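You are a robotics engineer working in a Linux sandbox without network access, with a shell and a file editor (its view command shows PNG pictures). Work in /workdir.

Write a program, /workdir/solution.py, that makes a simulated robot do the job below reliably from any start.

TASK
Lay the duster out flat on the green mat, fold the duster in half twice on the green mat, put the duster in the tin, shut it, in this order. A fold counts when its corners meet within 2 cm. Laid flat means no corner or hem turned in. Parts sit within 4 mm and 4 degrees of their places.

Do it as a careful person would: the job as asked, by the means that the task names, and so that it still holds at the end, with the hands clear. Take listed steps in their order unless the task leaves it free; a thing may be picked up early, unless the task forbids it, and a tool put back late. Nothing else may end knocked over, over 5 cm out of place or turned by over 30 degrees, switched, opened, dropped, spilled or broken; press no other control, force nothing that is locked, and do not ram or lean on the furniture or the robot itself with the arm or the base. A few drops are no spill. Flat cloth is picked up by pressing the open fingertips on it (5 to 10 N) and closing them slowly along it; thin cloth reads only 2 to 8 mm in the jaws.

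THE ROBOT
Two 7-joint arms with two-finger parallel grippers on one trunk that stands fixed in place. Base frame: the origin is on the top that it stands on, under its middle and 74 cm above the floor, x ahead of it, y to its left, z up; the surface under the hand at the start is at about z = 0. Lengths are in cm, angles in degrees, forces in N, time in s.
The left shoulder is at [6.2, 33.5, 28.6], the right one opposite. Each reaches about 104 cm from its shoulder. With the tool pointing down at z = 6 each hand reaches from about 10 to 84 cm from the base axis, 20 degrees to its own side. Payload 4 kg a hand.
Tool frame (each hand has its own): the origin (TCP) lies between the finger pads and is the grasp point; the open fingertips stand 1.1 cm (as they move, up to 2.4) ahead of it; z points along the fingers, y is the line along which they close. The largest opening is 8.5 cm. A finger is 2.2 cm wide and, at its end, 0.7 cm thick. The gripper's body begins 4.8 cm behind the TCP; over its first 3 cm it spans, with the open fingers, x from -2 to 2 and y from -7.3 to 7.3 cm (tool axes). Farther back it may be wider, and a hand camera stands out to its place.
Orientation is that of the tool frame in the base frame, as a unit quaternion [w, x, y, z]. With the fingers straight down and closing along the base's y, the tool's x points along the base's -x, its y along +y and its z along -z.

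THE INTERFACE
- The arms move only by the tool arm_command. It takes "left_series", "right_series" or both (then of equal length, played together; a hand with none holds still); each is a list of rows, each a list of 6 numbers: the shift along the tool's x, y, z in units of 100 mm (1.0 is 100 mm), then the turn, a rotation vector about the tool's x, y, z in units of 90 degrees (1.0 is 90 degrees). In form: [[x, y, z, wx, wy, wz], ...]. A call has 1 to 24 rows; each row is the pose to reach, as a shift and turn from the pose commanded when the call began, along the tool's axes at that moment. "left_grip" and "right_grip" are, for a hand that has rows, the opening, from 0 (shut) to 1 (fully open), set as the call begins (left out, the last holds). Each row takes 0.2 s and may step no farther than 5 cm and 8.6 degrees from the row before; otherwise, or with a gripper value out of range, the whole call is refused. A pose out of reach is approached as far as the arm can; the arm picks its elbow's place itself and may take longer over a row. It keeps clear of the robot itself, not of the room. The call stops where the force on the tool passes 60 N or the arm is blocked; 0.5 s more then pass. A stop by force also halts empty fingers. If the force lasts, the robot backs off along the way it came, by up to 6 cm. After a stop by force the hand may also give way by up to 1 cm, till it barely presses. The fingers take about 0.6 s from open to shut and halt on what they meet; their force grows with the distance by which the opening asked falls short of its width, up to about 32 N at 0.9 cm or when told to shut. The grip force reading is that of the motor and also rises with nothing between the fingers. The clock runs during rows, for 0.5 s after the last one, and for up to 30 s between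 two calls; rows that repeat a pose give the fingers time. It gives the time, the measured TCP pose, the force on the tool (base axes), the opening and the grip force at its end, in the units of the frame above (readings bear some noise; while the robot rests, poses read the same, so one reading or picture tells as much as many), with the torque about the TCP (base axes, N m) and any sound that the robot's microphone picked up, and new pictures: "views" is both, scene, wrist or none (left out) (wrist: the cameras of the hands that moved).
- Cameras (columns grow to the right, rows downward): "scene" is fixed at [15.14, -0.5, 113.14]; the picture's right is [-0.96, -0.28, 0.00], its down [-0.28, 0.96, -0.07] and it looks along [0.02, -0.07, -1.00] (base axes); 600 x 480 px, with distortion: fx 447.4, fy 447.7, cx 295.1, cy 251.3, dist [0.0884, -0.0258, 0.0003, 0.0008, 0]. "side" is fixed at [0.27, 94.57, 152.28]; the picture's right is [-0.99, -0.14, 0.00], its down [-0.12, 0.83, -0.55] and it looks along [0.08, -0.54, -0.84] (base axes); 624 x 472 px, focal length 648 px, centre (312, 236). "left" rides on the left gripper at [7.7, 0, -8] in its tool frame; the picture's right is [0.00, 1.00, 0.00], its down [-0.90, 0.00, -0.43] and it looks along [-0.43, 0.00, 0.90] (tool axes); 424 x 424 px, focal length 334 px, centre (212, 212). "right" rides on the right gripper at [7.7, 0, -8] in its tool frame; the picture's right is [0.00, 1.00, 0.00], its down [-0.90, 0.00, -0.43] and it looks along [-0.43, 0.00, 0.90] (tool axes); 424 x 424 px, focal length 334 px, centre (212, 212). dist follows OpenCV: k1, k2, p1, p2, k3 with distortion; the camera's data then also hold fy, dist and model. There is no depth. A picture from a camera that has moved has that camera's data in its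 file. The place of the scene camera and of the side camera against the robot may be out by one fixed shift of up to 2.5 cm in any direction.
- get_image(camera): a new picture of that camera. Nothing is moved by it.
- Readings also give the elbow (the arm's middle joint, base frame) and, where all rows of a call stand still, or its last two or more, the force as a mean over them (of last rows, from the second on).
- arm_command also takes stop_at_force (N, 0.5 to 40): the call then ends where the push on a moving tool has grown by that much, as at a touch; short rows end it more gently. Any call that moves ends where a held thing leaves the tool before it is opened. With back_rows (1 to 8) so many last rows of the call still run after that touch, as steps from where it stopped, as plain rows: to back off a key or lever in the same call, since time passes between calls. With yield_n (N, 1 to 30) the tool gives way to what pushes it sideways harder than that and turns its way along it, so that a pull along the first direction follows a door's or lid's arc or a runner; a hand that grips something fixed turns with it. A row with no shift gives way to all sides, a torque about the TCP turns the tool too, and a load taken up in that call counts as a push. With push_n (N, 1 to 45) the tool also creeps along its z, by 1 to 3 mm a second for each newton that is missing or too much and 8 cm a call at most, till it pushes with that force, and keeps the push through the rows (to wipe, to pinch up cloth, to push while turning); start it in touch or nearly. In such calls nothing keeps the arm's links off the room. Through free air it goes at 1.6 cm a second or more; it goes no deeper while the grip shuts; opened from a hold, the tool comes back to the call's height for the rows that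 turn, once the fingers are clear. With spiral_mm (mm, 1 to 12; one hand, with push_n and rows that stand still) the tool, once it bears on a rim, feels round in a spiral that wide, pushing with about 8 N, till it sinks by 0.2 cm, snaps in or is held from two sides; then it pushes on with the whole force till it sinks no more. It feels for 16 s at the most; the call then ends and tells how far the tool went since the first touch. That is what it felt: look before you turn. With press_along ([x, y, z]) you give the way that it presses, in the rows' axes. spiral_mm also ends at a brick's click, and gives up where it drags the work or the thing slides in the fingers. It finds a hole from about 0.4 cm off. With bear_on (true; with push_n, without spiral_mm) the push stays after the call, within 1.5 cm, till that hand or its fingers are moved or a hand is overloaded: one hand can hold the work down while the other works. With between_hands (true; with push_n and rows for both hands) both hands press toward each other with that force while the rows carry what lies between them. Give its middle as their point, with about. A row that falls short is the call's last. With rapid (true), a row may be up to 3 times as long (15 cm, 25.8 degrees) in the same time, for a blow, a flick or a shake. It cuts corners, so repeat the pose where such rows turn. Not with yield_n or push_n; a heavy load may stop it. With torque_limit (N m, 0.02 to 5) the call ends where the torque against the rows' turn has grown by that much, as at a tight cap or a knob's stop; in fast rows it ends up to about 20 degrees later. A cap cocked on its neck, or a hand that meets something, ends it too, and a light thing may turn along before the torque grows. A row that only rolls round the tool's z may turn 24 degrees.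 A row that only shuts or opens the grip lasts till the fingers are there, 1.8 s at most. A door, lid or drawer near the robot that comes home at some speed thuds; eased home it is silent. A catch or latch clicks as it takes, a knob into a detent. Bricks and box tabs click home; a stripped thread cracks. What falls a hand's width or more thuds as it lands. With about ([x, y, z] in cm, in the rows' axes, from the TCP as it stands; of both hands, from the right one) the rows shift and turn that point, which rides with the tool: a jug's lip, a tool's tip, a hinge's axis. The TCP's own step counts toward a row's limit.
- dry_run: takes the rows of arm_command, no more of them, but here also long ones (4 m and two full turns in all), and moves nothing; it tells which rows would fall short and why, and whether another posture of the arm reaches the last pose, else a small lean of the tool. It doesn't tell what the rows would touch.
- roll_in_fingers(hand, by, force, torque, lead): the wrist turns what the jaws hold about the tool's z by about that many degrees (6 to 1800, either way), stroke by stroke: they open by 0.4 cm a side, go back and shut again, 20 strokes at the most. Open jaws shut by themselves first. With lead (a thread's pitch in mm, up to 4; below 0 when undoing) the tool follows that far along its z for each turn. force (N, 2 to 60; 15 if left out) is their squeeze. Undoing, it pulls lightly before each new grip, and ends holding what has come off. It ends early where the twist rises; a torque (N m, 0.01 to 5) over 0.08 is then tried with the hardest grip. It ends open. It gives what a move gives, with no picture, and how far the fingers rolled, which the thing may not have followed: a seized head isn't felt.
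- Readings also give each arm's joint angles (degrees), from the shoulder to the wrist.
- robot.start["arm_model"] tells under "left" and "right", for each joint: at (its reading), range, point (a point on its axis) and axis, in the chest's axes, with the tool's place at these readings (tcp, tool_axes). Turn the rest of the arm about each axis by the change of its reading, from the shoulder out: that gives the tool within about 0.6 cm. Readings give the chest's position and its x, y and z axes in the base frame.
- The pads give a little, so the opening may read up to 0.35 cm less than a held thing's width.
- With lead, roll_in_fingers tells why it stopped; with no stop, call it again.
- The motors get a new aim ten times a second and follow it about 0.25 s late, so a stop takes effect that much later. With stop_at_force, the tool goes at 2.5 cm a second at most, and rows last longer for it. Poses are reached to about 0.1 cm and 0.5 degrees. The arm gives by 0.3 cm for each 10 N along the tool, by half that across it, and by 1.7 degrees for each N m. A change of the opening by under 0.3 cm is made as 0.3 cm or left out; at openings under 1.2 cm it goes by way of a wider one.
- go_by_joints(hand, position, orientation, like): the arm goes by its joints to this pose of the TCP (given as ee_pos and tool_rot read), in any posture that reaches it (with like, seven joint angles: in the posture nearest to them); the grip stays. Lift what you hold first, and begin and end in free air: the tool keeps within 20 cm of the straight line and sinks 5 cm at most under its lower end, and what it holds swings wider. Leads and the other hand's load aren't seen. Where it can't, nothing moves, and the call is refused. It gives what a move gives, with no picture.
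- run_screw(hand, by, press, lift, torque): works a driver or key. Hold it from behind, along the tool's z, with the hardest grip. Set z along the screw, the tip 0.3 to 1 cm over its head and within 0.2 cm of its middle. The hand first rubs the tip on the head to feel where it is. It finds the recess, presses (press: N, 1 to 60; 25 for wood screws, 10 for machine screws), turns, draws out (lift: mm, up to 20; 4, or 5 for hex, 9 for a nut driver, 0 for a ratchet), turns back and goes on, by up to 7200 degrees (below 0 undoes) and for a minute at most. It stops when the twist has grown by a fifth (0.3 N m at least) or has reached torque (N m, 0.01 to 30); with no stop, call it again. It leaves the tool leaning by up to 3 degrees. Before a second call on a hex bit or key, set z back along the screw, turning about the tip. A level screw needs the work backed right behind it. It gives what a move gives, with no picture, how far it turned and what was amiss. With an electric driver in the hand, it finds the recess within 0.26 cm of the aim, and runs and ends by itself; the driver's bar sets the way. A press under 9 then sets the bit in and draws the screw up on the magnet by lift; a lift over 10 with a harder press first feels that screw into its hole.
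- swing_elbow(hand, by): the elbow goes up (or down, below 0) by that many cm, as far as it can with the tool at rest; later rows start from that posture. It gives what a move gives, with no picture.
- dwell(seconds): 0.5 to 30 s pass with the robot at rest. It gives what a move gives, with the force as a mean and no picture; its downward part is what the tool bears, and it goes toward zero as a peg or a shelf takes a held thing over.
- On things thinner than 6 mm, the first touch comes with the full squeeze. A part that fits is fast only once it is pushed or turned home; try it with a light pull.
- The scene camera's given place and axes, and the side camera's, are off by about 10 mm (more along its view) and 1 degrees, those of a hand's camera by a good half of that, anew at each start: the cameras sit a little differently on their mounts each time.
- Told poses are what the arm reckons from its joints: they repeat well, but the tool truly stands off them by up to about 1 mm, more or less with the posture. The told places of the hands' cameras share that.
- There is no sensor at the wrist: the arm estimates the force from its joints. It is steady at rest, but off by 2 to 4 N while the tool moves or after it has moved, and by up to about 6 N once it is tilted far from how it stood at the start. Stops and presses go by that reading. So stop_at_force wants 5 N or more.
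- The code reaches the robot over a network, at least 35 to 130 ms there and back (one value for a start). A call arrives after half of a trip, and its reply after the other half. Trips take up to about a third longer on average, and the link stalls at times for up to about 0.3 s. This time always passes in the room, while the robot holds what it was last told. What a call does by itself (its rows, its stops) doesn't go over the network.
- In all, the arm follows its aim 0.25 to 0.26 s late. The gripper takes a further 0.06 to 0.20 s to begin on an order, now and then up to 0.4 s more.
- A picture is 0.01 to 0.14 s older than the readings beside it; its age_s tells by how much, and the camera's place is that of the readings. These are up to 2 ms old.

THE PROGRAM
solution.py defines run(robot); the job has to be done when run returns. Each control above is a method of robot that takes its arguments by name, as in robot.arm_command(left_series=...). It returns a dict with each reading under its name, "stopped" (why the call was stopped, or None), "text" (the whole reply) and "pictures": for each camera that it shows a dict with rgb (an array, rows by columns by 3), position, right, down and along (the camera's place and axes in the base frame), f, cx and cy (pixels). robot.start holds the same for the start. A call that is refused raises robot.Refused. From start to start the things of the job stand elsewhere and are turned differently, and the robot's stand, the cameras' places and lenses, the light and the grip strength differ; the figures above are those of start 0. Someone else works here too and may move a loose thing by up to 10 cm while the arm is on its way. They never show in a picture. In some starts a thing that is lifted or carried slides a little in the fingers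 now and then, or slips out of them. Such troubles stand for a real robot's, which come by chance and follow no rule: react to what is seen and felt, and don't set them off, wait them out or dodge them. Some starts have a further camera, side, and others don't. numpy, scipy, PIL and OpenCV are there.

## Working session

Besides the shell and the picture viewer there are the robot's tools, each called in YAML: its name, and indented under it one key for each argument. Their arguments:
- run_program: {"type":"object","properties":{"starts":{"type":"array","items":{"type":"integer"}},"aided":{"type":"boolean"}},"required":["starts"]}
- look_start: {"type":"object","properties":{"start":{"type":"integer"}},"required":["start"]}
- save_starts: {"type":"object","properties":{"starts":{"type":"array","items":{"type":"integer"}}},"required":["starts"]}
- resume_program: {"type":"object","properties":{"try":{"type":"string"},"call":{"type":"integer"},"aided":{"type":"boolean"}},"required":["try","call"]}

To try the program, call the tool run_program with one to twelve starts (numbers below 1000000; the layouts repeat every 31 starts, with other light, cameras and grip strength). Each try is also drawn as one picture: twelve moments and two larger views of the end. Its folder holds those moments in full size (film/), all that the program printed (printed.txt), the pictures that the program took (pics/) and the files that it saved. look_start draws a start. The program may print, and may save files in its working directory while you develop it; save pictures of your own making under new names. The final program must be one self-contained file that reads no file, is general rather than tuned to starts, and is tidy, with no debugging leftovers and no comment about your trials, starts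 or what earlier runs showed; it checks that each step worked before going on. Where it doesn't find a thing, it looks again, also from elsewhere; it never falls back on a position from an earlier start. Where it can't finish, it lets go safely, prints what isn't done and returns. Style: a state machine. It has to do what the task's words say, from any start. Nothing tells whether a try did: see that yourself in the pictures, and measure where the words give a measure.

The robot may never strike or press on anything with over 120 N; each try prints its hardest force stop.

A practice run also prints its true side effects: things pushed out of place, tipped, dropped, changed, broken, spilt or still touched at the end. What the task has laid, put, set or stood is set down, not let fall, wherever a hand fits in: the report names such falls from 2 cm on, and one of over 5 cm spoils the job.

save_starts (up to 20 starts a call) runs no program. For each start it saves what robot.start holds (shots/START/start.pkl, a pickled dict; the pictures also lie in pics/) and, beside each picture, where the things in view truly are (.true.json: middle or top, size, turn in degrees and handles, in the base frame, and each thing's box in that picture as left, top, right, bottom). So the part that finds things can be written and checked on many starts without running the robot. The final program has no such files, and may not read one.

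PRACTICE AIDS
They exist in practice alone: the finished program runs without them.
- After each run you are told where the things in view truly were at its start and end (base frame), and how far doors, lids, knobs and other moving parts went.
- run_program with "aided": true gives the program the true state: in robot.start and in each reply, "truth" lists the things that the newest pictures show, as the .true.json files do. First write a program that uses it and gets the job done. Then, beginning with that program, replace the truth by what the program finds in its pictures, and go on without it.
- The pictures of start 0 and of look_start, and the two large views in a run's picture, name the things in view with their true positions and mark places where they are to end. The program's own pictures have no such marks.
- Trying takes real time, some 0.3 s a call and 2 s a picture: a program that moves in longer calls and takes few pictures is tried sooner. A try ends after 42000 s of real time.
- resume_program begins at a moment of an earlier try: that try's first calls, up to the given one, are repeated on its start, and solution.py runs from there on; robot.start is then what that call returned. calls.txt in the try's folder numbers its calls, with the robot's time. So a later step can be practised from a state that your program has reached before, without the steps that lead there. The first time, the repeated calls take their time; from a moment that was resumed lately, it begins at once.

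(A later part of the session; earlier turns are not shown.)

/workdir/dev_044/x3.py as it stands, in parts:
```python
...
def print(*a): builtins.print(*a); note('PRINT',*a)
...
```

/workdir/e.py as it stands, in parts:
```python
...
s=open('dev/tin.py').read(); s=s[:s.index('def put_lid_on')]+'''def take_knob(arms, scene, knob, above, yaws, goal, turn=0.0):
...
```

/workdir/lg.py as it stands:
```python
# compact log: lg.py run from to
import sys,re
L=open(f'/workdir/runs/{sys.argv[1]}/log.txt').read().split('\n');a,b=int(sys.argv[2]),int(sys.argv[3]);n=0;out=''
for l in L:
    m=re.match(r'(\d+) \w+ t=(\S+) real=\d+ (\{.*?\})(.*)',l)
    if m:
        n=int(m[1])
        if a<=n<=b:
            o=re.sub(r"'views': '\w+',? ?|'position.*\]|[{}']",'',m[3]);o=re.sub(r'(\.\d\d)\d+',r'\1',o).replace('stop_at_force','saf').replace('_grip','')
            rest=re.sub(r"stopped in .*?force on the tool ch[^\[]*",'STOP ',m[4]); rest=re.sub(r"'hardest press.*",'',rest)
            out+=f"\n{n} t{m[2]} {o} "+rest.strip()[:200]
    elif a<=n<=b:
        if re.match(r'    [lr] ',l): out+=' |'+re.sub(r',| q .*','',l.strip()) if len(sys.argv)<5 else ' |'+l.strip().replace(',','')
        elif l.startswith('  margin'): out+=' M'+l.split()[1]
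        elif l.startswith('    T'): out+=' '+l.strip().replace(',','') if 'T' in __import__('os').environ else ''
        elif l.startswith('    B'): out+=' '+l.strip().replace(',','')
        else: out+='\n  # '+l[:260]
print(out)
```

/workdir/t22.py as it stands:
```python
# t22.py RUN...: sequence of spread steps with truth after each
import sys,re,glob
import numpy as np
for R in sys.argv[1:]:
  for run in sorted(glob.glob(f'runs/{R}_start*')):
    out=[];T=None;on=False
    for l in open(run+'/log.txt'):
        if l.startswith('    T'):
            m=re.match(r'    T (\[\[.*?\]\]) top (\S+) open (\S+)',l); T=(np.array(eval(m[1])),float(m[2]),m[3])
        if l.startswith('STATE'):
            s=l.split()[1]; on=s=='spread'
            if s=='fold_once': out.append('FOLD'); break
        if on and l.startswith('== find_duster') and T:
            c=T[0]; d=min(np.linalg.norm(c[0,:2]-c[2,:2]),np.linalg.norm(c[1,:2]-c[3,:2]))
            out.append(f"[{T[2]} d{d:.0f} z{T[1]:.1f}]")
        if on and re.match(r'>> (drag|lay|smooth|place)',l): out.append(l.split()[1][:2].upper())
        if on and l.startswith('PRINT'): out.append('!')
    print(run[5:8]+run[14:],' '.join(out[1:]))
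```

```bash
cd /workdir; sed -n 26,50p dev/st8.py | cut -c1-220; diff dev_043/arms.py dev/arms.py; cat t26.py | head -30; python3 t26.py 043 2>&1 | head -50 | cut -c1-200
```

```text
looking('fold_twice',2)
def start_over(self):
    print('START OVER'); raise Enough
Job.start_over=start_over
PV=[(.5,3.4),(1.1,4.6),(1.6,5.4),(1.9,6.2)]
def trial(self):
    hands,arms,scene,hand=self.hands,self.arms,self.scene,'right'; scene.park('left')
    for k in range(4):
        if _tm.time()-self.robot.t0>LIMIT['real']: break
        note('>> P begin'); outline=scene.find_duster(); packet=outline.fit((FOLDED,FOLDED)).facing(scene.mat.yaw-90)
        d,o=PV[(idx()+k*(1 if idx()//4%2 else 3))%4]; pinch=AT_PACKET._replace(depth=d,opening=o)
        hands.take_layers(hand,packet.centre,packet.yaw+180,pinch,outline); note('>> P held',round(d+o/2,1),arms.width(hand))
        last=min(FOLDED/2+.7-d-o/2,4.2); p=arms.where(hand); grip=nearest(90,p[3]-packet.yaw,180)
        hands.carry({hand:[pose(p[:2]-back*unit(packet.yaw),z,p[3])+[0,0,0,0,*(share*p[4:])] for back,z,share in((1,5,.7),(3,11,.3),(3,17,0))]},views='both' if VIEWS else 'none')
        way=nearest(-90,packet.yaw); c=np.array([23.,15.]); end=c+last*unit(way)
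        route=[pose(end-b*unit(way),z,way+grip,l,way) for b,z,l in STOW_PATH[2:]]
        hands.carry({hand:[route[0]+2*UP]+route},step=1.4,stop_at_force=12)
        arms.move({hand:[arms.where(hand)+pose(1.2*unit(way),.3,0)]*3},grip={hand:arms.width(hand)+2.4}); hands.lift(hand); scene.duster=c
        if os.environ.get('V'): self.robot._r.poly=Rect(c,0,14.2).corners()
    note('>> P begin'); scene.find_duster(); raise Enough
Job.check_folds=trial
if os.environ.get('V')=='2':
    def run(robot):
        job=begin(robot); job.find_things(); job.make_room(); job.scene.duster=np.array([24,15.]); job.fold_twice(); job.scene.duster=np.array([24,22.])
        job.robot._r.poly=Rect((24.7,22),0,14.2).corners(); guarded(job.check_folds)
11,15d10
< def step_tilt(step, opening):
<     """The tilt at which one fingertip stands higher than the other by a step."""
<     return np.degrees(step / (opening + FINGER))
< 
< 
143c138
<     def pinch(self, hand, p, opening, push, inward=None, layers=0.0):
---
>     def pinch(self, hand, p, opening, push, inward=None):
148,150c143,144
<         def close(width, force, shift, tilt=0.0):
<             change = np.r_[shift, 0, 0, -tilt * across]
<             self.press(hand, [self.where(hand) + change] * 3, zero + force, grip={hand: width})
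---
>         def close(width, force, shift):
>             self.press(hand, [self.where(hand) + pose(shift, 0, 0)] * 3, zero + force, grip={hand: width})
155,157c149,150
<         widths = np.linspace(opening, 1.4, stages + 1)
<         for width, tilt in zip(widths[1:], np.diff(step_tilt(layers, widths))):
<             close(width, push, across * (opening - 1.4) / stages / 2, tilt)
---
>         for width in np.linspace(opening, 1.4, stages + 1)[1:]:
>             close(width, push, across * (opening - 1.4) / stages / 2)
from off import *
import pickle,os
ims=[]
for R in sys.argv[1:]:
  for run in sorted(glob.glob(f'runs/{R}_start*')):
    fs=sorted(glob.glob(f'{run}/state*.pk'))
    if not fs: continue
    st=pickle.load(open(fs[-1],'rb')); n=0; pics=[]; pend=False; T=None
    for l in open(run+'/log.txt'):
        m=re.match(r'(\d+) \w+ t=',l)
        if m:
            n=int(m[1])
            if "'wrist'" in l: pics.append(n)
        if l.startswith('    T'): T=np.array(eval(re.match(r'    T (\[\[.*?\]\])',l)[1]))
        if l.startswith('>> take') and 'Tip' in l and 'Pair' not in l:
            x,y,q=re.search(r'Tip\(\[(\S+), (\S+)\] \S+ q(\S+)\)',l).groups(); e=np.linalg.norm(T[:,:2]-[float(x),float(y)],axis=1); held=f'c{e.argmin()}:{e.min():.1f}'
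        if l.startswith('>> trail') and 'True' in l: pend=held
        if l.startswith('== find_duster') and pend:
            d=ld(run[5:],pics[-1]); r=R0(); r.start=d; a=Arms(r); c=[k for k in d['pictures'] if k in HANDS][0]; p=d['pictures'][c]
            s=Sight(p,st['gains'][c],st['fixes'][c],((),()),a.width(c)); t={t['name']:t for t in d.get('truth',[])}.get('duster')
            if t:
                o=Outline([s],t['centre'][:2],22); s.rgb=p['rgb']; o.rim=o.rim[:0]; ims.append(draw(s,o,np.array(t['own_corners']),f"{run[5:8]+run[14:]}.{pics[-1]} {t['lies_open']} {pend}",230))
            pend=False
show(ims[:40],8); print(len(ims))
Traceback (most recent call last):
  File "/workdir/t26.py", line 24, in <module>
    show(ims[:40],8); print(len(ims))
    ~~~~^^^^^^^^^^^^
  File "/workdir/off.py", line 32, in show
    cv2.imwrite('/workdir/m.png',np.vstack([np.hstack(ims[i:i+cols]) for i in range(0,len(ims),cols)]))
                                 ~~~~~~~~~^^^^^^^^^^^^^^^^^^^^^^^^^^^^^^^^^^^^^^^^^^^^^^^^^^^^^^^^^^^^
ValueError: need at least one array to concatenate
```

```bash
cd /workdir; cat > t29.py <<'E'
# packet trials on the mat
import sys,glob,re,ast,numpy as np
np.set_printoptions(precision=1,suppress=True,floatmode='fixed',sign=' ')
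for d in sorted(glob.glob(f'runs/{sys.argv[1]}_start*'),key=lambda s:int(s.split('start')[-1])):
    st=None; order=None; pend=False; ws=[]; held=''
    for l in open(d+'/log.txt'):
        if l.startswith('STATE'): st=l.split()[1]; pend=st
        if l.startswith('>> P begin'): pend='P'
        if l.startswith('>> P held'): held=l[9:].strip()
        if l.startswith('    r ['): w=l.split(' w ')[1].split()[0]
        if l.startswith('== pinch') and order and 'right' in l: ws.append(w)
        if l.startswith('PRINT') and order: print('     ',l.strip()[:100])
        if l.startswith('    T'):
            T=np.array(ast.literal_eval(l[6:l.index(' top')]))
            if pend=='fold_twice':
                near=np.argsort(T[:,1])[:2]; far=np.argsort(T[:,1])[2:]
                order=[near[np.argmin(T[near,2])],near[np.argmax(T[near,2])],far[np.argmax(T[far,2])],far[np.argmin(T[far,2])]]; pend=False
            if pend=='P' and order:
                P=T[order]; D=np.linalg.norm(P[:,None]-P,axis=-1).max(); R=P-P[3]
                print(d[14:].ljust(4),held.ljust(16),' '.join(ws).ljust(16),f'{D:.1f}',''.join(str(r[:2]) for r in R[:3]),'top',l.split(' top ')[1].split()[0],P[3,:2]); pend=False; ws=[]
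E
python3 t29.py 043
```

```text
126                                    2.4 [ 0.1  1.2][ 0.1  1.2][ 2.0  1.3] top 4.9 [ 17.8  28.5]
126  3.4 0.36         0.36             2.3 [-1.6  0.0][-1.6  0.0][ 0.6  0.6] top 3.2 [ 16.8  20.7]
126  2.2 0.47         0.47             3.3 [-2.5  2.0][-2.5  2.0][-1.0  2.1] top 4.4 [ 18.8  19.0]
126  5.0 0.4          0.4              1.8 [-1.5  0.9][-1.5  0.9][ 0.1  0.9] top 4.1 [ 19.8  20.6]
126  4.3 0.61         0.61             4.2 [-3.6 -1.1][-3.6 -1.1][ 0.2  0.1] top 3.1 [ 19.0  20.9]
      PRINT ENOUGH
128                                    3.1 [-0.5  2.0][ 0.2  2.9][-0.2 -0.2] top 2.1 [ 17.6  28.6]
128  4.3 1.08         1.08             4.5 [-1.5  4.1][-1.0  4.0][-1.0  0.5] top 2.9 [ 19.0  18.6]
128  3.4 1.0          1.0              7.7 [-0.8  0.1][ 2.7  0.7][ 6.6 -1.2] top 6.6 [ 16.8  20.7]
128  2.2 0.16         0.16             7.6 [-0.2  3.9][ 3.4  4.1][ 7.2  2.2] top 5.8 [ 16.2  17.3]
128  5.0 0.68         0.68             13.0 [ 1.5  3.1][ 12.6   2.8][ 9.3 -7.0] top 5.4 [ 17.2  17.5]
      PRINT ENOUGH
129                                    3.4 [ 1.6  1.1][ 2.8  1.6][ 0.0 -0.4] top 3.4 [ 17.7  28.8]
129  5.0 0.56         0.56             3.2 [-0.7  2.0][ 0.0  3.0][-0.3 -0.2] top 3.7 [ 16.6  19.3]
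129  4.3 0.53         0.53             5.3 [-1.3  3.9][-0.5  5.3][-1.0  0.4] top 3.2 [ 16.9  15.1]
129  3.4 0.81         0.81             4.9 [-1.0  3.3][-0.3  4.3][-1.0 -0.5] top 2.6 [ 17.1  16.3]
129  2.2 0.95         0.95             10.7 [-0.6  0.9][ 2.6 -5.3][ 2.7 -9.3] top 4.9 [ 17.5  21.4]
      PRINT ENOUGH
135                                    3.3 [ 0.0  1.9][ 0.3  2.9][ 0.0 -0.4] top 2.4 [ 18.2  28.3]
      PRINT ENOUGH
139                                    4.6 [-0.5 -1.9][ 1.5  2.2][-0.2 -0.2] top 3.4 [ 18.1  28.1]
139  3.4 0.79         0.79             3.7 [-1.6  1.1][ 0.1  3.7][ 0.1  1.8] top 3.1 [ 17.6  19.6]
139  4.3 0.32         0.32             6.0 [-1.9  3.4][-0.6  6.0][-0.8  3.7] top 2.8 [ 16.8  15.5]
139  5.0 0.4          0.4              5.5 [-1.4  3.2][-0.3  5.5][-0.6  2.7] top 3.3 [ 17.1  16.1]
139  2.2 0.32         0.32             4.1 [-1.7  1.7][-1.0  4.0][-1.0  1.5] top 2.6 [ 17.2  17.9]
      PRINT ENOUGH
140                                    2.8 [ 0.8  1.0][ 1.6  2.0][ 0.1 -0.3] top 2.5 [ 17.6  28.8]
140  4.3 0.92         0.92             8.5 [-2.1  3.4][ 3.2  7.9][ 2.7  6.9] top 5.6 [ 18.5  18.9]
140  5.0 0.33         0.33             13.4 [-3.5 -2.1][ 5.4  3.1][ 9.7 -4.5] top 4.2 [ 20.9  22.8]
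140  2.2 0.26         0.26             13.3 [-3.8  0.6][ 5.7  2.2][ 8.9 -3.2] top 5.6 [ 20.6  19.4]
140  3.4 0.33         0.33             15.2 [-6.0 -1.0][ 5.0  1.8][ 9.2 -2.1] top 4.6 [ 21.0  19.4]
      PRINT ENOUGH
141                                    3.4 [ 2.0  0.8][ 3.0  1.3][ 0.0 -0.4] top 3.3 [ 17.9  28.9]
141  5.0 0.59         0.59             3.4 [-1.0  1.9][-0.1  3.0][-0.6 -0.3] top 3.5 [ 16.6  19.2]
141  2.2 0.67         0.67             4.4 [-1.2  2.7][-0.3  4.0][-1.0 -0.3] top 2.5 [ 16.9  17.2]
141  3.4 1.11         1.11             5.7 [-1.3  4.0][-0.2  5.6][-0.8  0.0] top 2.2 [ 17.4  17.3]
141  4.3 0.67         0.67             5.8 [-0.7  4.1][ 0.2  5.5][-0.7 -0.2] top 2.1 [ 17.0  17.9]
      PRINT ENOUGH
143                                    3.4 [-0.5  1.3][ 2.9  1.3][ 2.1 -0.9] top 2.2 [ 18.0  29.9]
143  2.2 1.01         1.01             9.0 [-2.5  1.0][ 5.6  4.8][ 2.9  2.7] top 4.9 [ 19.3  21.5]
143  5.0 0.31         0.31             12.3 [-3.3  0.8][ 7.7  6.4][ 4.4  5.0] top 5.9 [ 19.5  19.1]
      PRINT ENOUGH
144                                    2.1 [ 0.1  1.4][ 0.6  1.7][-0.1 -0.3] top 2.5 [ 18.1  28.6]
144  3.4 0.52         0.52             2.0 [ 0.4  1.6][ 0.5  1.9][ 0.3  1.2] top 2.2 [ 16.5  20.3]
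144  2.2 0.64         0.64             1.1 [-0.5  0.8][-0.3  0.9][-0.4  0.6] top 1.9 [ 16.3  20.5]
144  5.0 0.88         0.88             3.5 [ 0.2  2.6][-0.1  3.5][-0.5  2.8] top 2.7 [ 16.9  20.0]
144  4.3 0.32         0.32             3.9 [-1.4  2.7][-1.1  3.7][-1.3  3.0] top 2.4 [ 17.3  17.9]
      PRINT ENOUGH
145                                    2.5 [ 0.2  0.3][ 2.5 -0.1][ 0.0 -0.4] top 2.9 [ 17.5  29.0]
145  4.3 0.92         0.92             8.1 [-2.6  3.9][ 3.5  7.3][-0.1  5.0] top 5.8 [ 19.5  18.6]
145  3.4 0.36         0.36             9.0 [ 0.4  2.2][ 8.4  2.3][ 8.8  0.0] top 6.7 [ 17.9  18.4]
145  2.2 0.4          0.4              12.6 [-1.9  0.0][ 8.9 -1.6][  5.4 -10.1] top 5.5 [ 18.9  21.2]
145  5.0 0.59         0.59             13.0 [-1.9 -0.8][ 9.4  5.2][ 3.4 -3.9] top 4.8 [ 18.2  20.0]
      PRINT ENOUGH
```

```bash
cd /workdir; python3 t19.py 039 | cut -c1-190; python3 t19.py 040 | cut -c1-190; python3 t19.py 038 | cut -c1-190
```

```text
0   10.0/0.21 S0 f1 [ 0.1  0.0][-0.3  0.8] | fol 2.4 [-1.3  1.6][-0.3  2.4][-0.5  0.6] z0.6 | tin 2.5 [-1.4  1.3][-0.2  2.5][-0.6  0.8] at[-5.8  4.0]
3   10.0/0.25 S2 f1 [ 0.2 -0.4][-0.1 -0.4] | fol 2.5 [-0.6  0.2][ 0.8  1.7][-0.2 -0.6] z0.2 | tin 7.4 [-4.1  4.6][-2.7  6.9][-2.9  3.9] at[-0.9 -2.1]
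6   10.0/0.25 S0 f1 [ 0.1 -0.1][-1.0  0.2] | fol 2.3 [-0.5  1.5][ 0.6  2.2][ 0.0  0.2] z0.4 | tin 1.6 [-1.6 -0.2][-0.7  1.1][-0.7 -0.3] at[-7.3  5.0]
7   9.0/0.21 S2  f1 [ 0.2 -0.2][-0.1 -0.1] | fol 2.5 [-0.8  0.7][ 0.6  2.1][-0.2 -0.3] z0.2 | tin 3.8 [-1.5  2.1][-0.2  3.8][-0.1  0.9] at[-4.3  1.1]
8   9.0/0.25 S0  f1 [ 0.0  0.6][ 0.3 -0.3] | fol 2.1 [-0.8  0.6][ 0.5  1.4][ 0.1 -0.6] z0.7 | tin 3.4 [-3.3 -0.9][-1.5  0.3][-2.0 -1.5] at[-4.5  5.3]
9   9.0/0.25 S2  f1 [ 0.4 -0.4][ 0.0  0.0] | fol 2.4 [-0.3  0.3][ 1.0  1.8][-0.1 -0.3] z0.2 | tin 7.1 [-5.4  4.6][-4.3  5.6][-4.6  4.1] at[-0.3 -3.0]
10  9.0/0.21 S0  f1 [ 0.2  0.1][ 0.1 -0.2] | fol 2.7 [-0.1  0.9][ 0.9  2.2][ 0.1 -0.4] z0.5 | tin 3.2 [-0.3  1.0][ 0.7  2.3][-0.5 -0.7] at[-8.1  4.0]
12  10.0/0.25 S0 f1 [ 0.1 -0.2][ 0.3 -0.3] | fol 2.3 [-0.6  0.2][ 0.8  1.7][ 0.0 -0.5] z0.2 | tin 2.5 [-0.5  0.5][ 0.7  1.9][-0.2 -0.5] at[-6.7  4.8]
13  10.0/0.21 S2 f1 [ 0.0 -0.4][ 0.2 -0.5] | fol 2.6 [-0.8 -0.2][ 0.7  1.9][ 0.1 -0.5] z0.2
14  9.0/0.25 S2  f1 [ 0.2 -0.3][-0.1 -0.3] | fol 2.8 [-0.7  0.9][ 0.9  2.2][-0.1 -0.4] z0.4 | tin 4.3 [-1.7  2.7][ 0.1  4.3][-0.1  1.4] at[-3.8  2.1]
18  10.0/0.25 S2 f1 [ 0.2 -0.1][-0.1 -0.2] | fol 2.4 [-0.4  0.9][ 0.7  1.9][-0.1 -0.4] z0.8 | tin 4.3 [-1.0  2.9][ 0.0  4.3][ 0.3  1.4] at[-3.9  1.9]
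26  9.0/0.25 S0  f1 [ 0.5  2.0][ 0.1  0.3] | fol 3.9 [ 2.0  3.4][ 2.3  0.7][ 0.1  0.3] z0.2 | tin 4.6 [ 2.2  3.7][ 3.1  3.3][ 0.1  0.6] at[-8.3  3.7]
125 10.0/0.5 S0  f1 [ 0.7  1.5][ 0.2  0.0] | fol 3.0 [ 0.8  2.6][ 1.7  2.5][ 0.4  0.0] z1.0 | tin 17.0 [-0.1 -1.1][ 3.9  4.5][ 15.4   5.9] at[-7.4  8.0]
126 10.0/0.5 S1  f1 [ 3.1 -1.0][ 0.1  1.5] | fol 2.4 [ 0.2  0.9][ 2.1  1.1][ 0.0  1.2] z0.2 | tin 2.5 [-1.5 -2.0][-0.4 -1.9][-1.5  0.3] at[-6.1  7.5]
128 10.0/0.5 S0  f1 [-1.2  0.9][ 0.2  1.1] | fol 1.8 [ 1.5 -0.1][ 1.1  0.2][ 0.1  0.9] z0.8 | tin 2.6 [ 0.6 -1.3][ 0.4 -1.1][ 0.2  1.3] at[-6.9  6.7] | tin 2.6 [ 0.6 -1.3][ 0.4 -1.1][ 0.2  1
129 10.0/0.5 S1  f1 [ 0.4 -0.3][-0.5 -0.2] | fol 2.2 [-1.0 -0.5][ 0.6  0.9][-0.3 -0.6] z0.4 | tin 2.4 [-0.9 -0.3][ 0.9  1.2][-0.3 -0.5] at[-6.6  4.9]
135 10.0/0.5 S0  f1 [ 0.0  0.0][-0.1 -0.2] | fol 2.2 [-0.7 -0.9][ 0.9  0.5][-0.2 -0.6] z0.7 | tin 2.6 [-1.1 -0.8][ 0.7  1.0][-0.5  0.3] at[-7.1  6.1]
139              
140 10.0/0.5 S0  f1 [-0.6  1.0][ 0.4  0.7] | fol 2.9 [ 2.5  1.1][ 1.6  1.1][ 0.0  0.7] z0.9 | tin 2.4 [ 1.5  0.2][ 1.8  1.5][-0.1  1.3] at[-5.0  4.4]
141 10.0/0.5 S1  f1 [ 0.3  0.0][ 0.1 -0.2] | fol 2.1 [-0.6 -0.9][ 1.0  0.4][-0.1 -0.6] z0.5 | tin 3.2 [-1.3 -2.8][ 0.6 -1.1][-0.9 -1.8] at[-6.6  7.5] | tin 3.2 [-1.3 -2.8][ 0.6 -1.1][-0.9 -1
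143 10.0/0.5 S0  f1 [ 0.1  0.2][-0.1 -0.4] | fol 2.7 [-1.1 -0.7][ 1.0  0.9][-0.3 -0.8] z0.8 | tin 3.0 [-1.0 -2.1][ 1.2 -0.1][-0.4 -0.8] at[-6.5  7.0] | tin 3.0 [-1.0 -2.1][ 1.2 -0.1][-0.4 -0
144 10.0/0.5 S1  f1 [ 0.2  0.0][ 0.0 -0.1] | fol 3.1 [-1.9 -1.4][ 0.5  0.6][-0.1 -0.5] z0.3 | tin 3.0 [-1.8 -1.6][ 0.4  0.4][-0.3 -0.3] at[-6.5  6.1] | tin 3.0 [-1.8 -1.6][ 0.4  0.4][-0.3 -0
145 10.0/0.5 S0  f1 [ 0.0  0.0][ 0.1 -0.2] | fol 2.5 [-1.3 -0.4][ 0.7  1.0][-0.2 -0.6] z0.6
146 10.0/0.5 S1  f1 [ 0.2  0.1][ 0.4  0.6] | fol 2.0 [-0.7 -0.1][ 0.8  1.0][ 0.1  0.1] z0.8 | tin 2.3 [-0.9 -0.7][ 1.0  0.6][-0.3  0.0] at[-5.7  7.7] | tin 2.3 [-0.9 -0.7][ 1.0  0.6][-0.3  0
0    S1          f1 [ 0.1 -0.3][-0.4  0.7] | fol 4.3 [-1.0 -0.1][ 3.2 -0.5][-0.2  0.7] z0.5 | tin 2.3 [-0.9 -0.1][ 0.5  1.7][-0.7 -0.1] at[-6.8  5.0]
3    S0          f1 [-0.1 -0.5][-0.2 -0.3] | fol 1.6 [ 0.9 -1.2][-0.1  0.0][-0.3 -0.2] z0.9 | tin 1.5 [ 0.5 -1.3][ 0.6  0.2][-0.2 -0.0] at[-6.8  6.2] | tin 1.6 [ 0.3 -1.3][ 0.5  0.2][-0.2 -0
6                f1 [ 0.3 -0.1][-0.1  0.3] | f1 [-0.2  0.0][-0.1  0.2]
7    S0          f1 [ 0.0  0.1][ 0.0  0.1] | fol 1.6 [ 0.6 -1.3][-0.4 -0.8][-0.1  0.1] z0.8 | tin 2.5 [-0.8 -2.4][ 0.1 -1.4][-0.3 -0.3] at[-7.8  6.6]
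8    S0          f1 [ 0.2  0.0][ 0.5 -0.2] | fol 2.5 [-0.9 -1.1][ 1.5 -0.4][ 0.3 -0.1] z0.9 | tin 2.7 [-1.4 -2.1][ 0.1 -1.4][-0.4 -0.3] at[-6.5  7.5]
9                f1 [ 0.2 -0.7][ 0.0  0.0] | f1 [ 0.0  0.0][-0.1 -0.6]
10   S2          f1 [ 0.2  0.2][ 0.2 -0.3] | fol 2.0 [-0.1 -1.5][-0.4 -1.4][ 0.0 -0.3] z1.3 | tin 1.6 [ 0.0 -0.9][-0.0 -0.4][ 0.0  0.4] at[-5.7  4.7]
12   S0          f1 [ 0.0 -0.4][ 0.1 -0.2] | fol 1.9 [ 0.3 -1.8][-0.3 -1.4][-0.1 -0.2] z0.4 | tin 2.7 [-0.2 -2.6][ 0.0 -1.4][-0.0 -0.1] at[-7.1  5.9]
13               f1 [ 0.1  0.4][ 0.6 -0.2] | f1 [ 0.0  0.6][ 0.6 -0.2]
14   S1          f1 [ 0.1  0.0][ 0.0  0.0] | fol 1.3 [-0.3 -1.2][-1.0 -0.1][-0.2  0.0] z0.5 | tin 1.2 [-0.3 -1.0][-0.2  0.2][-0.3  0.1] at[-6.7  6.7]
18   S2          f1 [ 0.2 -0.3][ 0.0 -0.1] | fol 3.4 [ 0.9 -0.1][ 0.6  1.8][-0.2 -0.3] z2.8 | tin 4.3 [-0.7  4.3][-1.7  3.1][-0.9  1.4] at[-3.0  1.5] | tin 4.3 [-0.7  4.3][-1.7  3.1][-0.9  1
26               f1 [ 0.0  0.1][ 0.1 -0.4] | f1 [ 0.5  0.1][ 0.0 -0.6]
```

```bash
cd /workdir; python3 t22.py 044 | cut -c1-260; grep -n "STATE\|== flaws\|>> smooth\|>> place\|>> tug" runs/044_start155/log.txt | sed -n 1,30p | cut -c1-230
```

```text
044155 DR [0.68 d24 z4.9] LA [0.98 d37 z1.6] PL [0.98 d38 z1.9] FOLD
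044157 DR [0.52 d24 z4.1] LA [0.97 d38 z1.7] PL [0.97 d38 z1.6] FOLD
044158 DR [0.76 d26 z4.1] LA [0.98 d38 z1.6] PL [0.98 d38 z1.6] FOLD
044160 DR [0.7 d26 z2.9] LA [0.98 d38 z1.5] PL [0.99 d38 z1.5] FOLD
044161 DR [0.58 d20 z5.5] LA [0.98 d36 z1.7] PL [0.98 d38 z1.8] SM [0.98 d37 z1.7] SM [0.98 d37 z1.7] SM [0.98 d37 z1.7] PL [0.98 d37 z1.7] PL [0.98 d37 z1.7] PL [0.98 d37 z1.6] PL [0.98 d37 z1.7] PL [0.98 d38 z1.7] FOLD
044162 DR [0.66 d21 z4.0] LA [0.99 d39 z1.5] PL [0.99 d39 z1.6] FOLD
044163 DR [0.69 d25 z3.0] LA [0.99 d38 z1.6] PL [0.99 d39 z1.6] FOLD
044165 DR [0.63 d22 z4.3] LA [0.99 d39 z1.5] PL [0.98 d39 z1.5] FOLD
044167 DR ! [0.79 d24 z2.7] LA [0.91 d35 z3.1] SM [0.99 d38 z1.6] PL [0.94 d37 z2.5] SM [0.98 d38 z2.0] PL [0.99 d38 z1.6] FOLD
044169 DR [0.67 d24 z4.1] LA [0.98 d38 z1.6] PL [0.98 d38 z1.6] FOLD
044173 DR [0.74 d25 z3.5] LA [0.98 d38 z1.6] PL [0.98 d38 z1.6] FOLD
044181 DR ! [0.65 d22 z3.1] LA [0.99 d38 z1.6] PL [0.96 d37 z1.7] FOLD
4:STATE find_things after call 0 t 0.0
76:STATE make_room after call 21 t 56.9
108:STATE make_room after call 30 t 73.1
118:STATE spread after call 32 t 75.8
138:== flaws [[Tip([15.7, -1.9] 239 q0.45) Tip([3.3, -11.8] 329 q0.00) Tip([5.7, -21.1] 419 q0.00) Tip([15.7, -22.3] 509 q0.00)]] -> [22.83 3.51]
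180:STATE spread after call 52 t 115.4
198:== flaws [[Tip([13.0, 18.0] 351 q0.00) Tip([22.2, 3.9] 441 q0.00) Tip([43.6, 15.9] 531 q0.00) Tip([32.0, 32.7] 621 q0.34)]] -> [8.61 2.66]
312:STATE spread after call 89 t 195.3
327:== flaws [[Tip([33.3, 30.0] 239 q0.85) Tip([5.9, 23.2] 329 q1.01) Tip([13.2, -3.3] 419 q1.00) Tip([38.9, 4.0] 509 q0.26)]] -> [0.94 0.87]
328:>> place [. R([22.87, 13.18] 13.6 [27.8, 27.8] t0.0) [Tip([33.3, 30.0] 239 q0.85) Tip([5.9, 23.2] 329 q1.01) Tip([13.2, -3.3] 419 q1.00) Tip([38.9, 4.0] 509 q0.26)]]
330:>> tug [. Tip([5.9, 23.2] 329 q1.01) [-8.1, 1.2] 5.78]
354:STATE spread after call 101 t 225.7
380:== flaws [[Tip([24.3, 33.3] 243 q0.99) Tip([-1.9, 24.6] 333 q1.01) Tip([7.2, -1.3] 423 q1.01) Tip([32.4, 7.4] 513 q0.38)]] -> [0.72 0.64]
381:STATE fold_once after call 107 t 238.5
473:STATE fold_twice after call 134 t 291.3
609:STATE check_folds after call 168 t 368.1
620:STATE put_back after call 170 t 371.3
648:STATE put_back after call 178 t 387.4
687:STATE put_back after call 189 t 404.5
698:STATE stow after call 191 t 407.1
790:STATE check_tin after call 215 t 453.7
800:STATE shut after call 217 t 456.5
831:STATE check_lid after call 227 t 476.1
```

```bash
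cd /workdir; cat st.py; for s in 155 161 181 162; do grep -B40 "STATE fold_once" runs/044_start$s/log.txt | grep "^    T\|== flaws\|STATE fold_once" | tail -3 | cut -c1-220; done; grep "STATE spread\|== flaws\|>> tug" runs/044_start161/log.txt | cut -c1-200 | tail -27
```

```text
# st.py SIZE COLS run[:from-to] ...: top-down picture at each find_duster, labelled with what followed
from off import *
import pickle,os
size,cols=int(sys.argv[1]),int(sys.argv[2]); cx,cy,reach=map(float,os.environ.get('A','20,14,27').split(',')); ims=[]
for run in sys.argv[3:]:
    lo,hi=0,9999
    if ':' in run: run,r=run.split(':'); lo,hi=map(int,r.split('-'))
    st=pickle.load(open(sorted(glob.glob(f'runs/{run}/state*.pk'))[-1],'rb')); items=[]; n=0; pics=[]; last=None
    for l in open(f'runs/{run}/log.txt'):
        m=re.match(r'(\d+) \w+ t=',l)
        if m:
            n=int(m[1])
            if "'wrist'" in l: pics.append(n)
        if l.startswith('STATE'): pics=[]
        if l.startswith('== find_duster'): last=[pics[-1],[],re.search(r'Outline\((a\S+)',l)[1]]; items.append(last)
        if last and re.match(r'>> (drag|lay|tug|\w+)|STATE (fold|check|stow|put)|PRINT',l) and l.split()[1] not in('take','trail','stretch','release','let_go','move_tin'): last[1].append(l.split()[1][:8] if l[0]!='P' else '!')
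    for n,acts,area in items:
        if not lo<=n<=hi: continue
        d=ld(run,n); r=R0(); r.start=d; a=Arms(r); c=[k for k in d['pictures'] if k in HANDS][0]; p=d['pictures'][c]
        s=Sight(p,st['gains'][c],st['fixes'][c],((),()),a.width(c)); s.rgb=p['rgb']; t={t['name']:t for t in d.get('truth',[])}.get('duster')
        o=Outline([s],(cx,cy) if not t or t['centre'][1]>-8 else t['centre'][:2],reach); o.rim=o.rim[:0]
        ims.append(draw(s,o,t and np.array(t['own_corners']),f"{run[9:]}.{n} {t and t['lies_open']} {area} {' '.join(acts)}",size))
    if os.environ.get('R'):
        while len(ims)%cols: ims.append(0*ims[0])
show(ims,cols)
    T [[7.2, -1.3, 0.7], [-1.6, 24.5, 1.4], [24.3, 33.0, 0.9], [32.2, 8.1, 0.8]] top 1.9 open 0.98 
== flaws [[Tip([24.3, 33.3] 243 q0.99) Tip([-1.9, 24.6] 333 q1.01) Tip([7.2, -1.3] 423 q1.01) Tip([32.4, 7.4] 513 q0.38)]] -> [0.72 0.64]
STATE fold_once after call 107 t 238.5
    T [[8.6, -1.6, 0.3], [-1.2, 24.1, 1.0], [24.8, 33.2, 0.9], [33.7, 7.7, 0.2]] top 1.7 open 0.98 
== flaws [[Tip([24.9, 33.6] 245 q0.92) Tip([-1.6, 24.4] 335 q0.93) Tip([8.6, -1.6] 425 q0.95) Tip([33.2, 6.9] 515 q0.15)]] -> [0.32 1.11]
STATE fold_once after call 190 t 376.8
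    T [[33.8, 6.7, 0.3], [8.8, -0.3, 0.3], [-0.4, 25.6, 0.4], [26.1, 32.7, 1.3]] top 1.7 open 0.96 
== flaws [[Tip([26.5, 32.8] 241 q0.99) Tip([-0.2, 25.7] 331 q0.99) Tip([8.7, -0.4] 421 q0.91) Tip([33.7, 6.6] 511 q0.91)]] -> [1.38 0.51]
STATE fold_once after call 119 t 238.9
    T [[7.0, -1.2, 0.3], [-1.4, 24.9, 0.8], [24.4, 33.2, 0.7], [32.9, 7.1, 0.3]] top 1.6 open 0.99 
== flaws [[Tip([-1.6, 24.9] 333 q0.99) Tip([7.2, -1.0] 423 q0.00) Tip([33.0, 7.4] 513 q0.92) Tip([24.4, 33.4] 603 q1.00)]] -> [0.67 0.40]
STATE fold_once after call 102 t 223.1
>> tug [. Tip([5.2, 25.2] 327 q0.99) [-7.2, -0.5] 6.96]
STATE spread after call 111 t 238.6
== flaws [[Tip([25.0, 33.8] 243 q0.95) Tip([-1.5, 25.0] 333 q0.96) Tip([7.9, -1.0] 423 q0.89) Tip([32.2, 6.7] 513 q0.12)]] -> [0.75 1.36]
>> tug [. Tip([32.2, 6.7] 513 q0.12) [0.6, -0.3]]
STATE spread after call 122 t 258.6
== flaws [[Tip([28.0, 32.6] 243 q0.90) Tip([1.5, 23.6] 333 q1.00) Tip([10.2, -2.0] 423 q0.82) Tip([36.1, 8.0] 513 q0.06)]] -> [1.11 2.14]
>> tug [. Tip([15.0, 27.7] 288 q0.00) [-0.2, 0.6]]
STATE spread after call 133 t 282.2
== flaws [[Tip([1.2, 23.6] 333 q0.94) Tip([10.0, -2.1] 423 q0.80) Tip([35.7, 8.0] 513 q0.04) Tip([27.7, 32.5] 603 q0.95)]] -> [1.25 2.08]
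>> tug [. Tip([14.6, 27.7] 288 q0.00) [-0.2, 0.5]]
STATE spread after call 143 t 298.7
== flaws [[Tip([27.7, 32.5] 243 q0.91) Tip([1.2, 23.6] 333 q0.99) Tip([10.0, -2.1] 423 q0.79) Tip([34.5, 5.4] 513 q0.04)]] -> [1.15 1.65]
>> tug [. Tip([1.2, 23.6] 333 q0.99) [-3.1, 1.1] 0.50]
STATE spread after call 152 t 313.3
== flaws [[Tip([27.4, 32.5] 244 q0.95) Tip([0.9, 23.4] 334 q0.94) Tip([10.0, -2.1] 424 q0.80) Tip([35.5, 8.1] 514 q0.04)]] -> [1.19 2.07]
>> tug [. Tip([0.9, 23.4] 334 q0.94) [-2.8, 1.2] 0.01]
STATE spread after call 161 t 327.8
== flaws [[Tip([27.4, 32.5] 244 q0.88) Tip([0.9, 23.5] 334 q0.93) Tip([10.0, -2.0] 424 q0.79) Tip([35.6, 8.0] 514 q0.04)]] -> [1.17 2.07]
>> tug [. Tip([0.9, 23.5] 334 q0.93) [-2.8, 1.2] 0.01]
STATE spread after call 170 t 342.5
== flaws [[Tip([0.9, 23.5] 334 q0.92) Tip([10.0, -2.1] 424 q0.77) Tip([35.6, 8.0] 514 q0.04) Tip([27.4, 32.5] 604 q0.85)]] -> [1.11 2.06]
>> tug [. Tip([0.9, 23.5] 334 q0.92) [-2.8, 1.2] 0.03]
STATE spread after call 179 t 358.0
== flaws [[Tip([26.6, 32.8] 244 q0.94) Tip([0.2, 23.7] 334 q0.98) Tip([9.8, -2.0] 424 q0.68) Tip([33.9, 5.6] 514 q0.08)]] -> [0.80 1.77]
>> tug [. Tip([0.2, 23.7] 334 q0.98) [-2.1, 1.0] -0.71]
STATE spread after call 188 t 373.0
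== flaws [[Tip([24.9, 33.6] 245 q0.92) Tip([-1.6, 24.4] 335 q0.93) Tip([8.6, -1.6] 425 q0.95) Tip([33.2, 6.9] 515 q0.15)]] -> [0.32 1.11]
```

```bash
cd /workdir; A=18,15,23 python3 st.py 380 5 044_start155:85-110 044_start161:90-191 044_start181:100-120 044_start162:90-104
```

```text
(no output)
```

View /workdir/m.png

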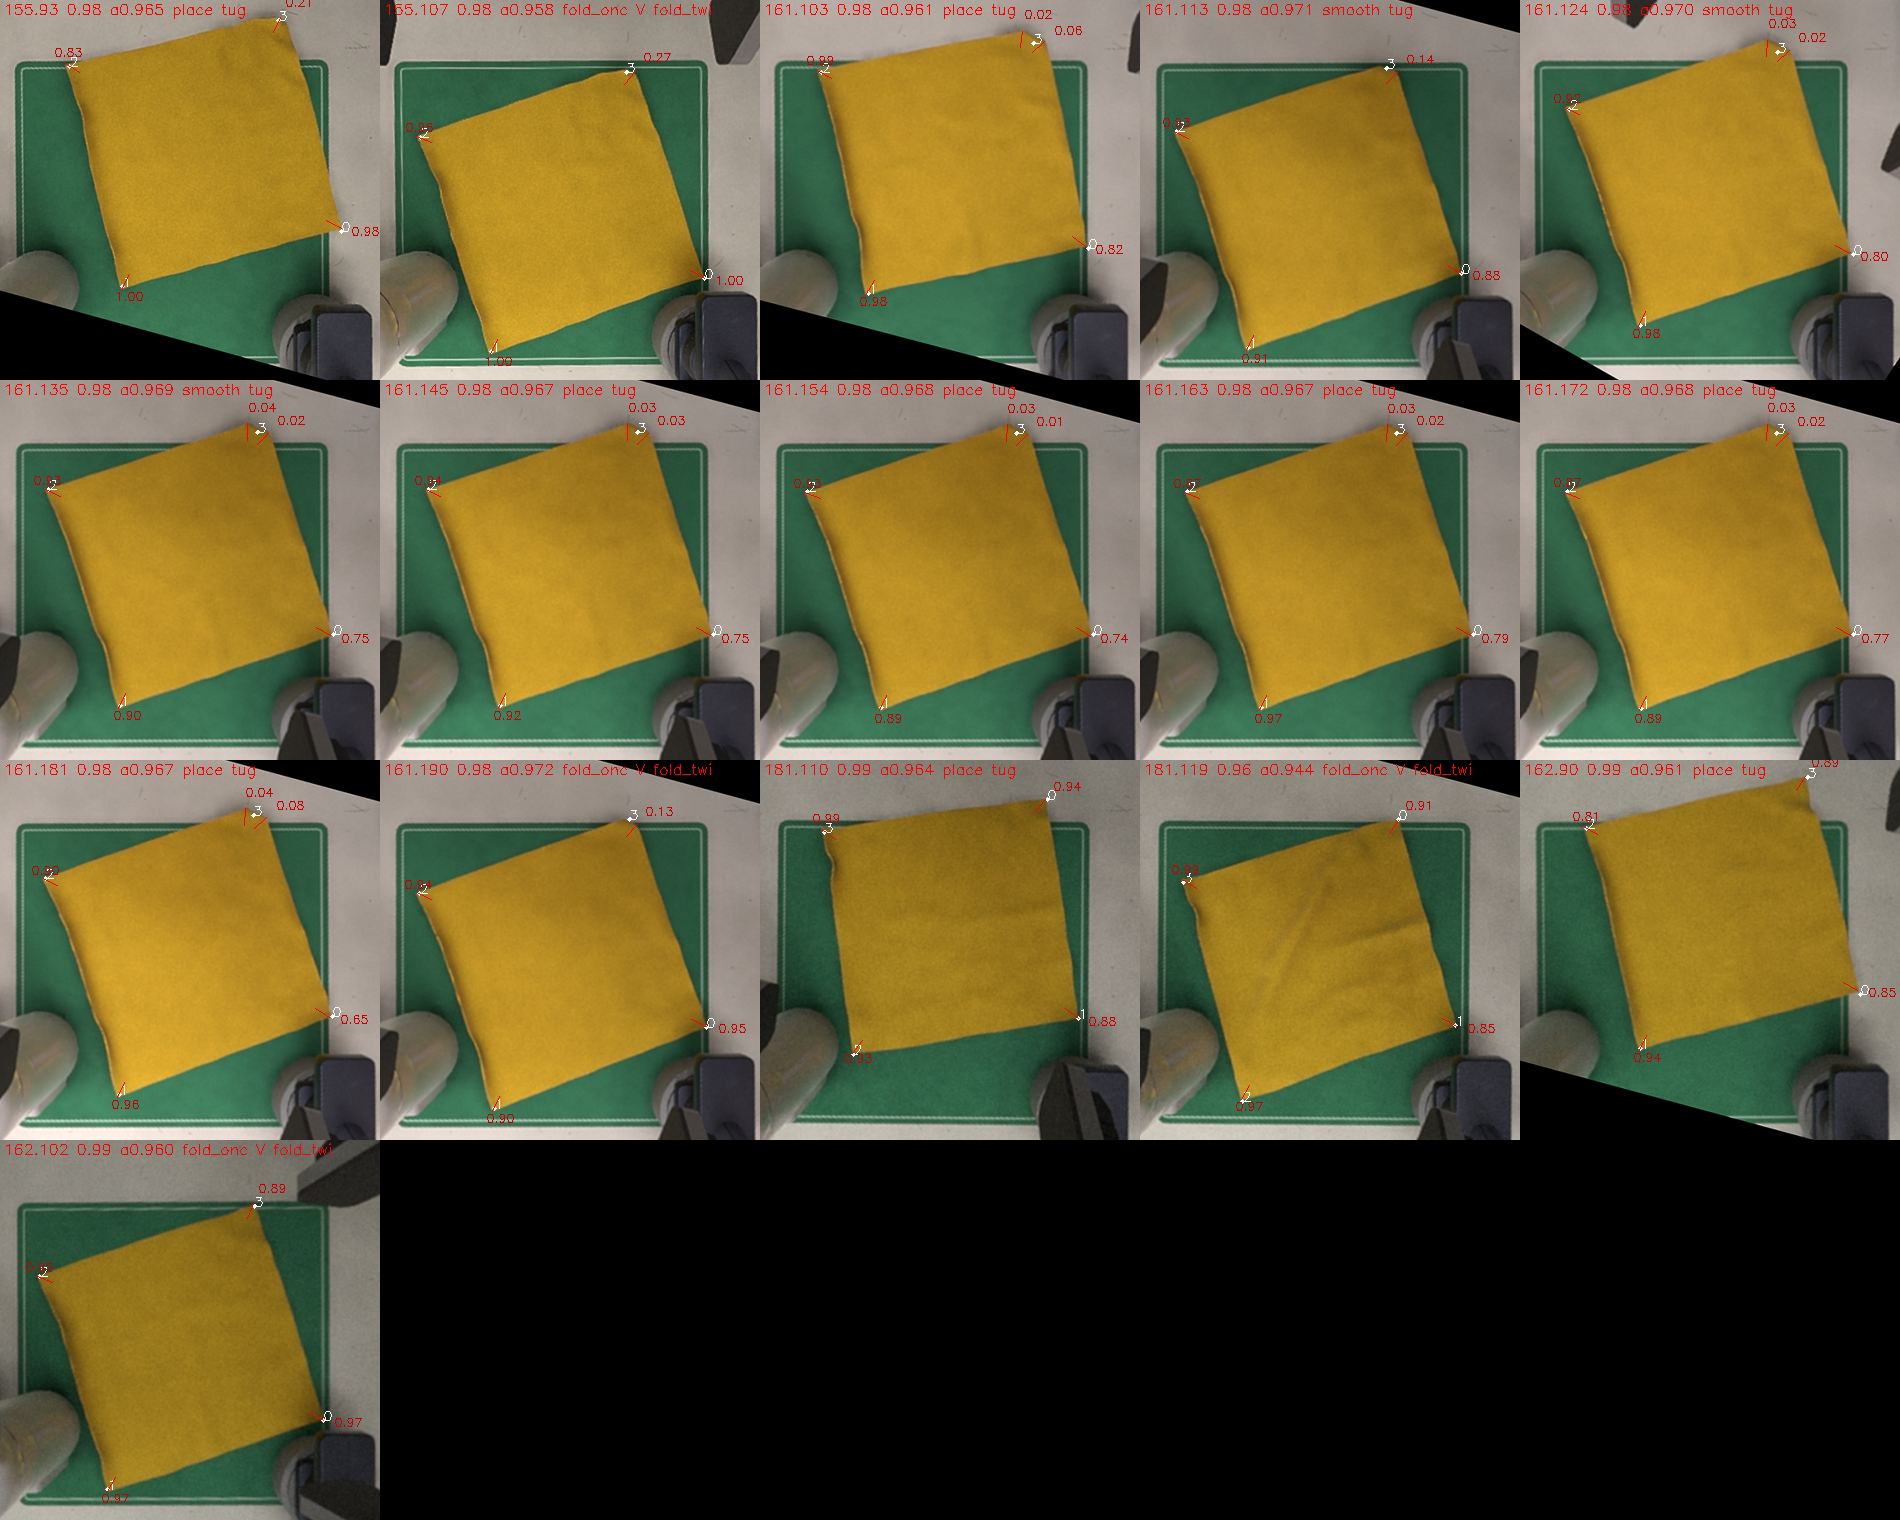

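```bash
cd /workdir; python3 lg.py 044_start161 146 152 | cut -c1-200; python3 lg.py 044_start161 182 187 | cut -c1-200
```

```text
146 t305.7 right: 0.07  |r [5.19 21.56 13.64] F [0.3 -1.3 0.2] w 0.5 0.0 M0.1
147 t306.6   |r [5.22 21.53 13.62] F [-0.1 -1.6 -0.6] w 0.5 0.1 B tin [40.6 -21.0 2.5] -90.0 0 B tin lid [33.2 -42.3 1.8] 5.0 0
  # == hover [. right [4.8, 21.8, 0.5, -38.9, 6.2, -5.0] 0.60] -> Outline(a0.163 open0.53 [Tip([1.3, 23.7] -24 q1.00)])
  # == differs [] -> False M0.1
148 t308.2 right: 0.07  |r [5.03 21.56 3.69] F [2.5 -0.7 -0.5] w 0.5 0.0
149 t309.6 saf: 5 STOP |r [4.99 21.6 2.9] F [0.4 1.2 -0.5] w 0.5 0.0
150 t310.6 push_n: 4.5  |r [4.99 21.63 2.87] F [0.2 -1.0 6.0] M [-0.16 0.03 -0.03] w 0.5 0.1
151 t311.7 push_n: 4.5 stopped in row 3 (right hand): the arm was blocked (arm near the robot's body); the commanded pose is now the  ['stops so far: 1'] |r [4.9 21.63 2.9] F [0.4 -0.2 -0.2] M [0.23 0
152 t313.3  ['stops so far: 1'] |r [4.88 20.93 12.77] F [0.4 -1.6 -3.0] w 0.5 0.1
  # STATE spread after call 152 t 313.3 M2.9

182 t364.9 right: 0.07 ['stops so far: 4'] |r [3.99 21.72 13.69] F [0.5 0.6 -2.2] w 0.65 0.1 M0.5
183 t365.7  ['stops so far: 4'] |r [3.97 21.7 13.73] F [0.3 0.8 -2.3] w 0.65 0.0 B tin [40.6 -21.0 2.5] -90.0 0 B tin lid [33.2 -42.3 1.8] 5.0 0
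  # == hover [. right [3.8, 22.0, 0.5, -49.7, 5.2, -6.1] 0.60] -> Outline(a0.158 open0.54 [Tip([0.3, 23.9] -25 q1.00)])
  # == differs [] -> False M0.5
184 t367.3 right: 0.07 ['stops so far: 4'] |r [3.97 21.76 3.73] F [0.1 -0.6 1.4] w 0.65 0.1
185 t368.8 saf: 5 STOP ['stops so far: 4'] |r [3.95 21.79 2.85] F [1.9 0.3 -0.2] w 0.65 0.1
186 t369.8 push_n: 6.4 ['stops so far: 4'] |r [4.06 21.87 2.84] F [2.2 -1.6 7.9] M [0.02 0.1 -0.05] w 0.65 0.1 M0.8
187 t371.0 push_n: 6.4 ['stops so far: 4'] |r [2.31 22.55 2.87] F [6.7 -2.3 6.5] M [-0.12 -0.01 0.14] w 0.68 0.8
```

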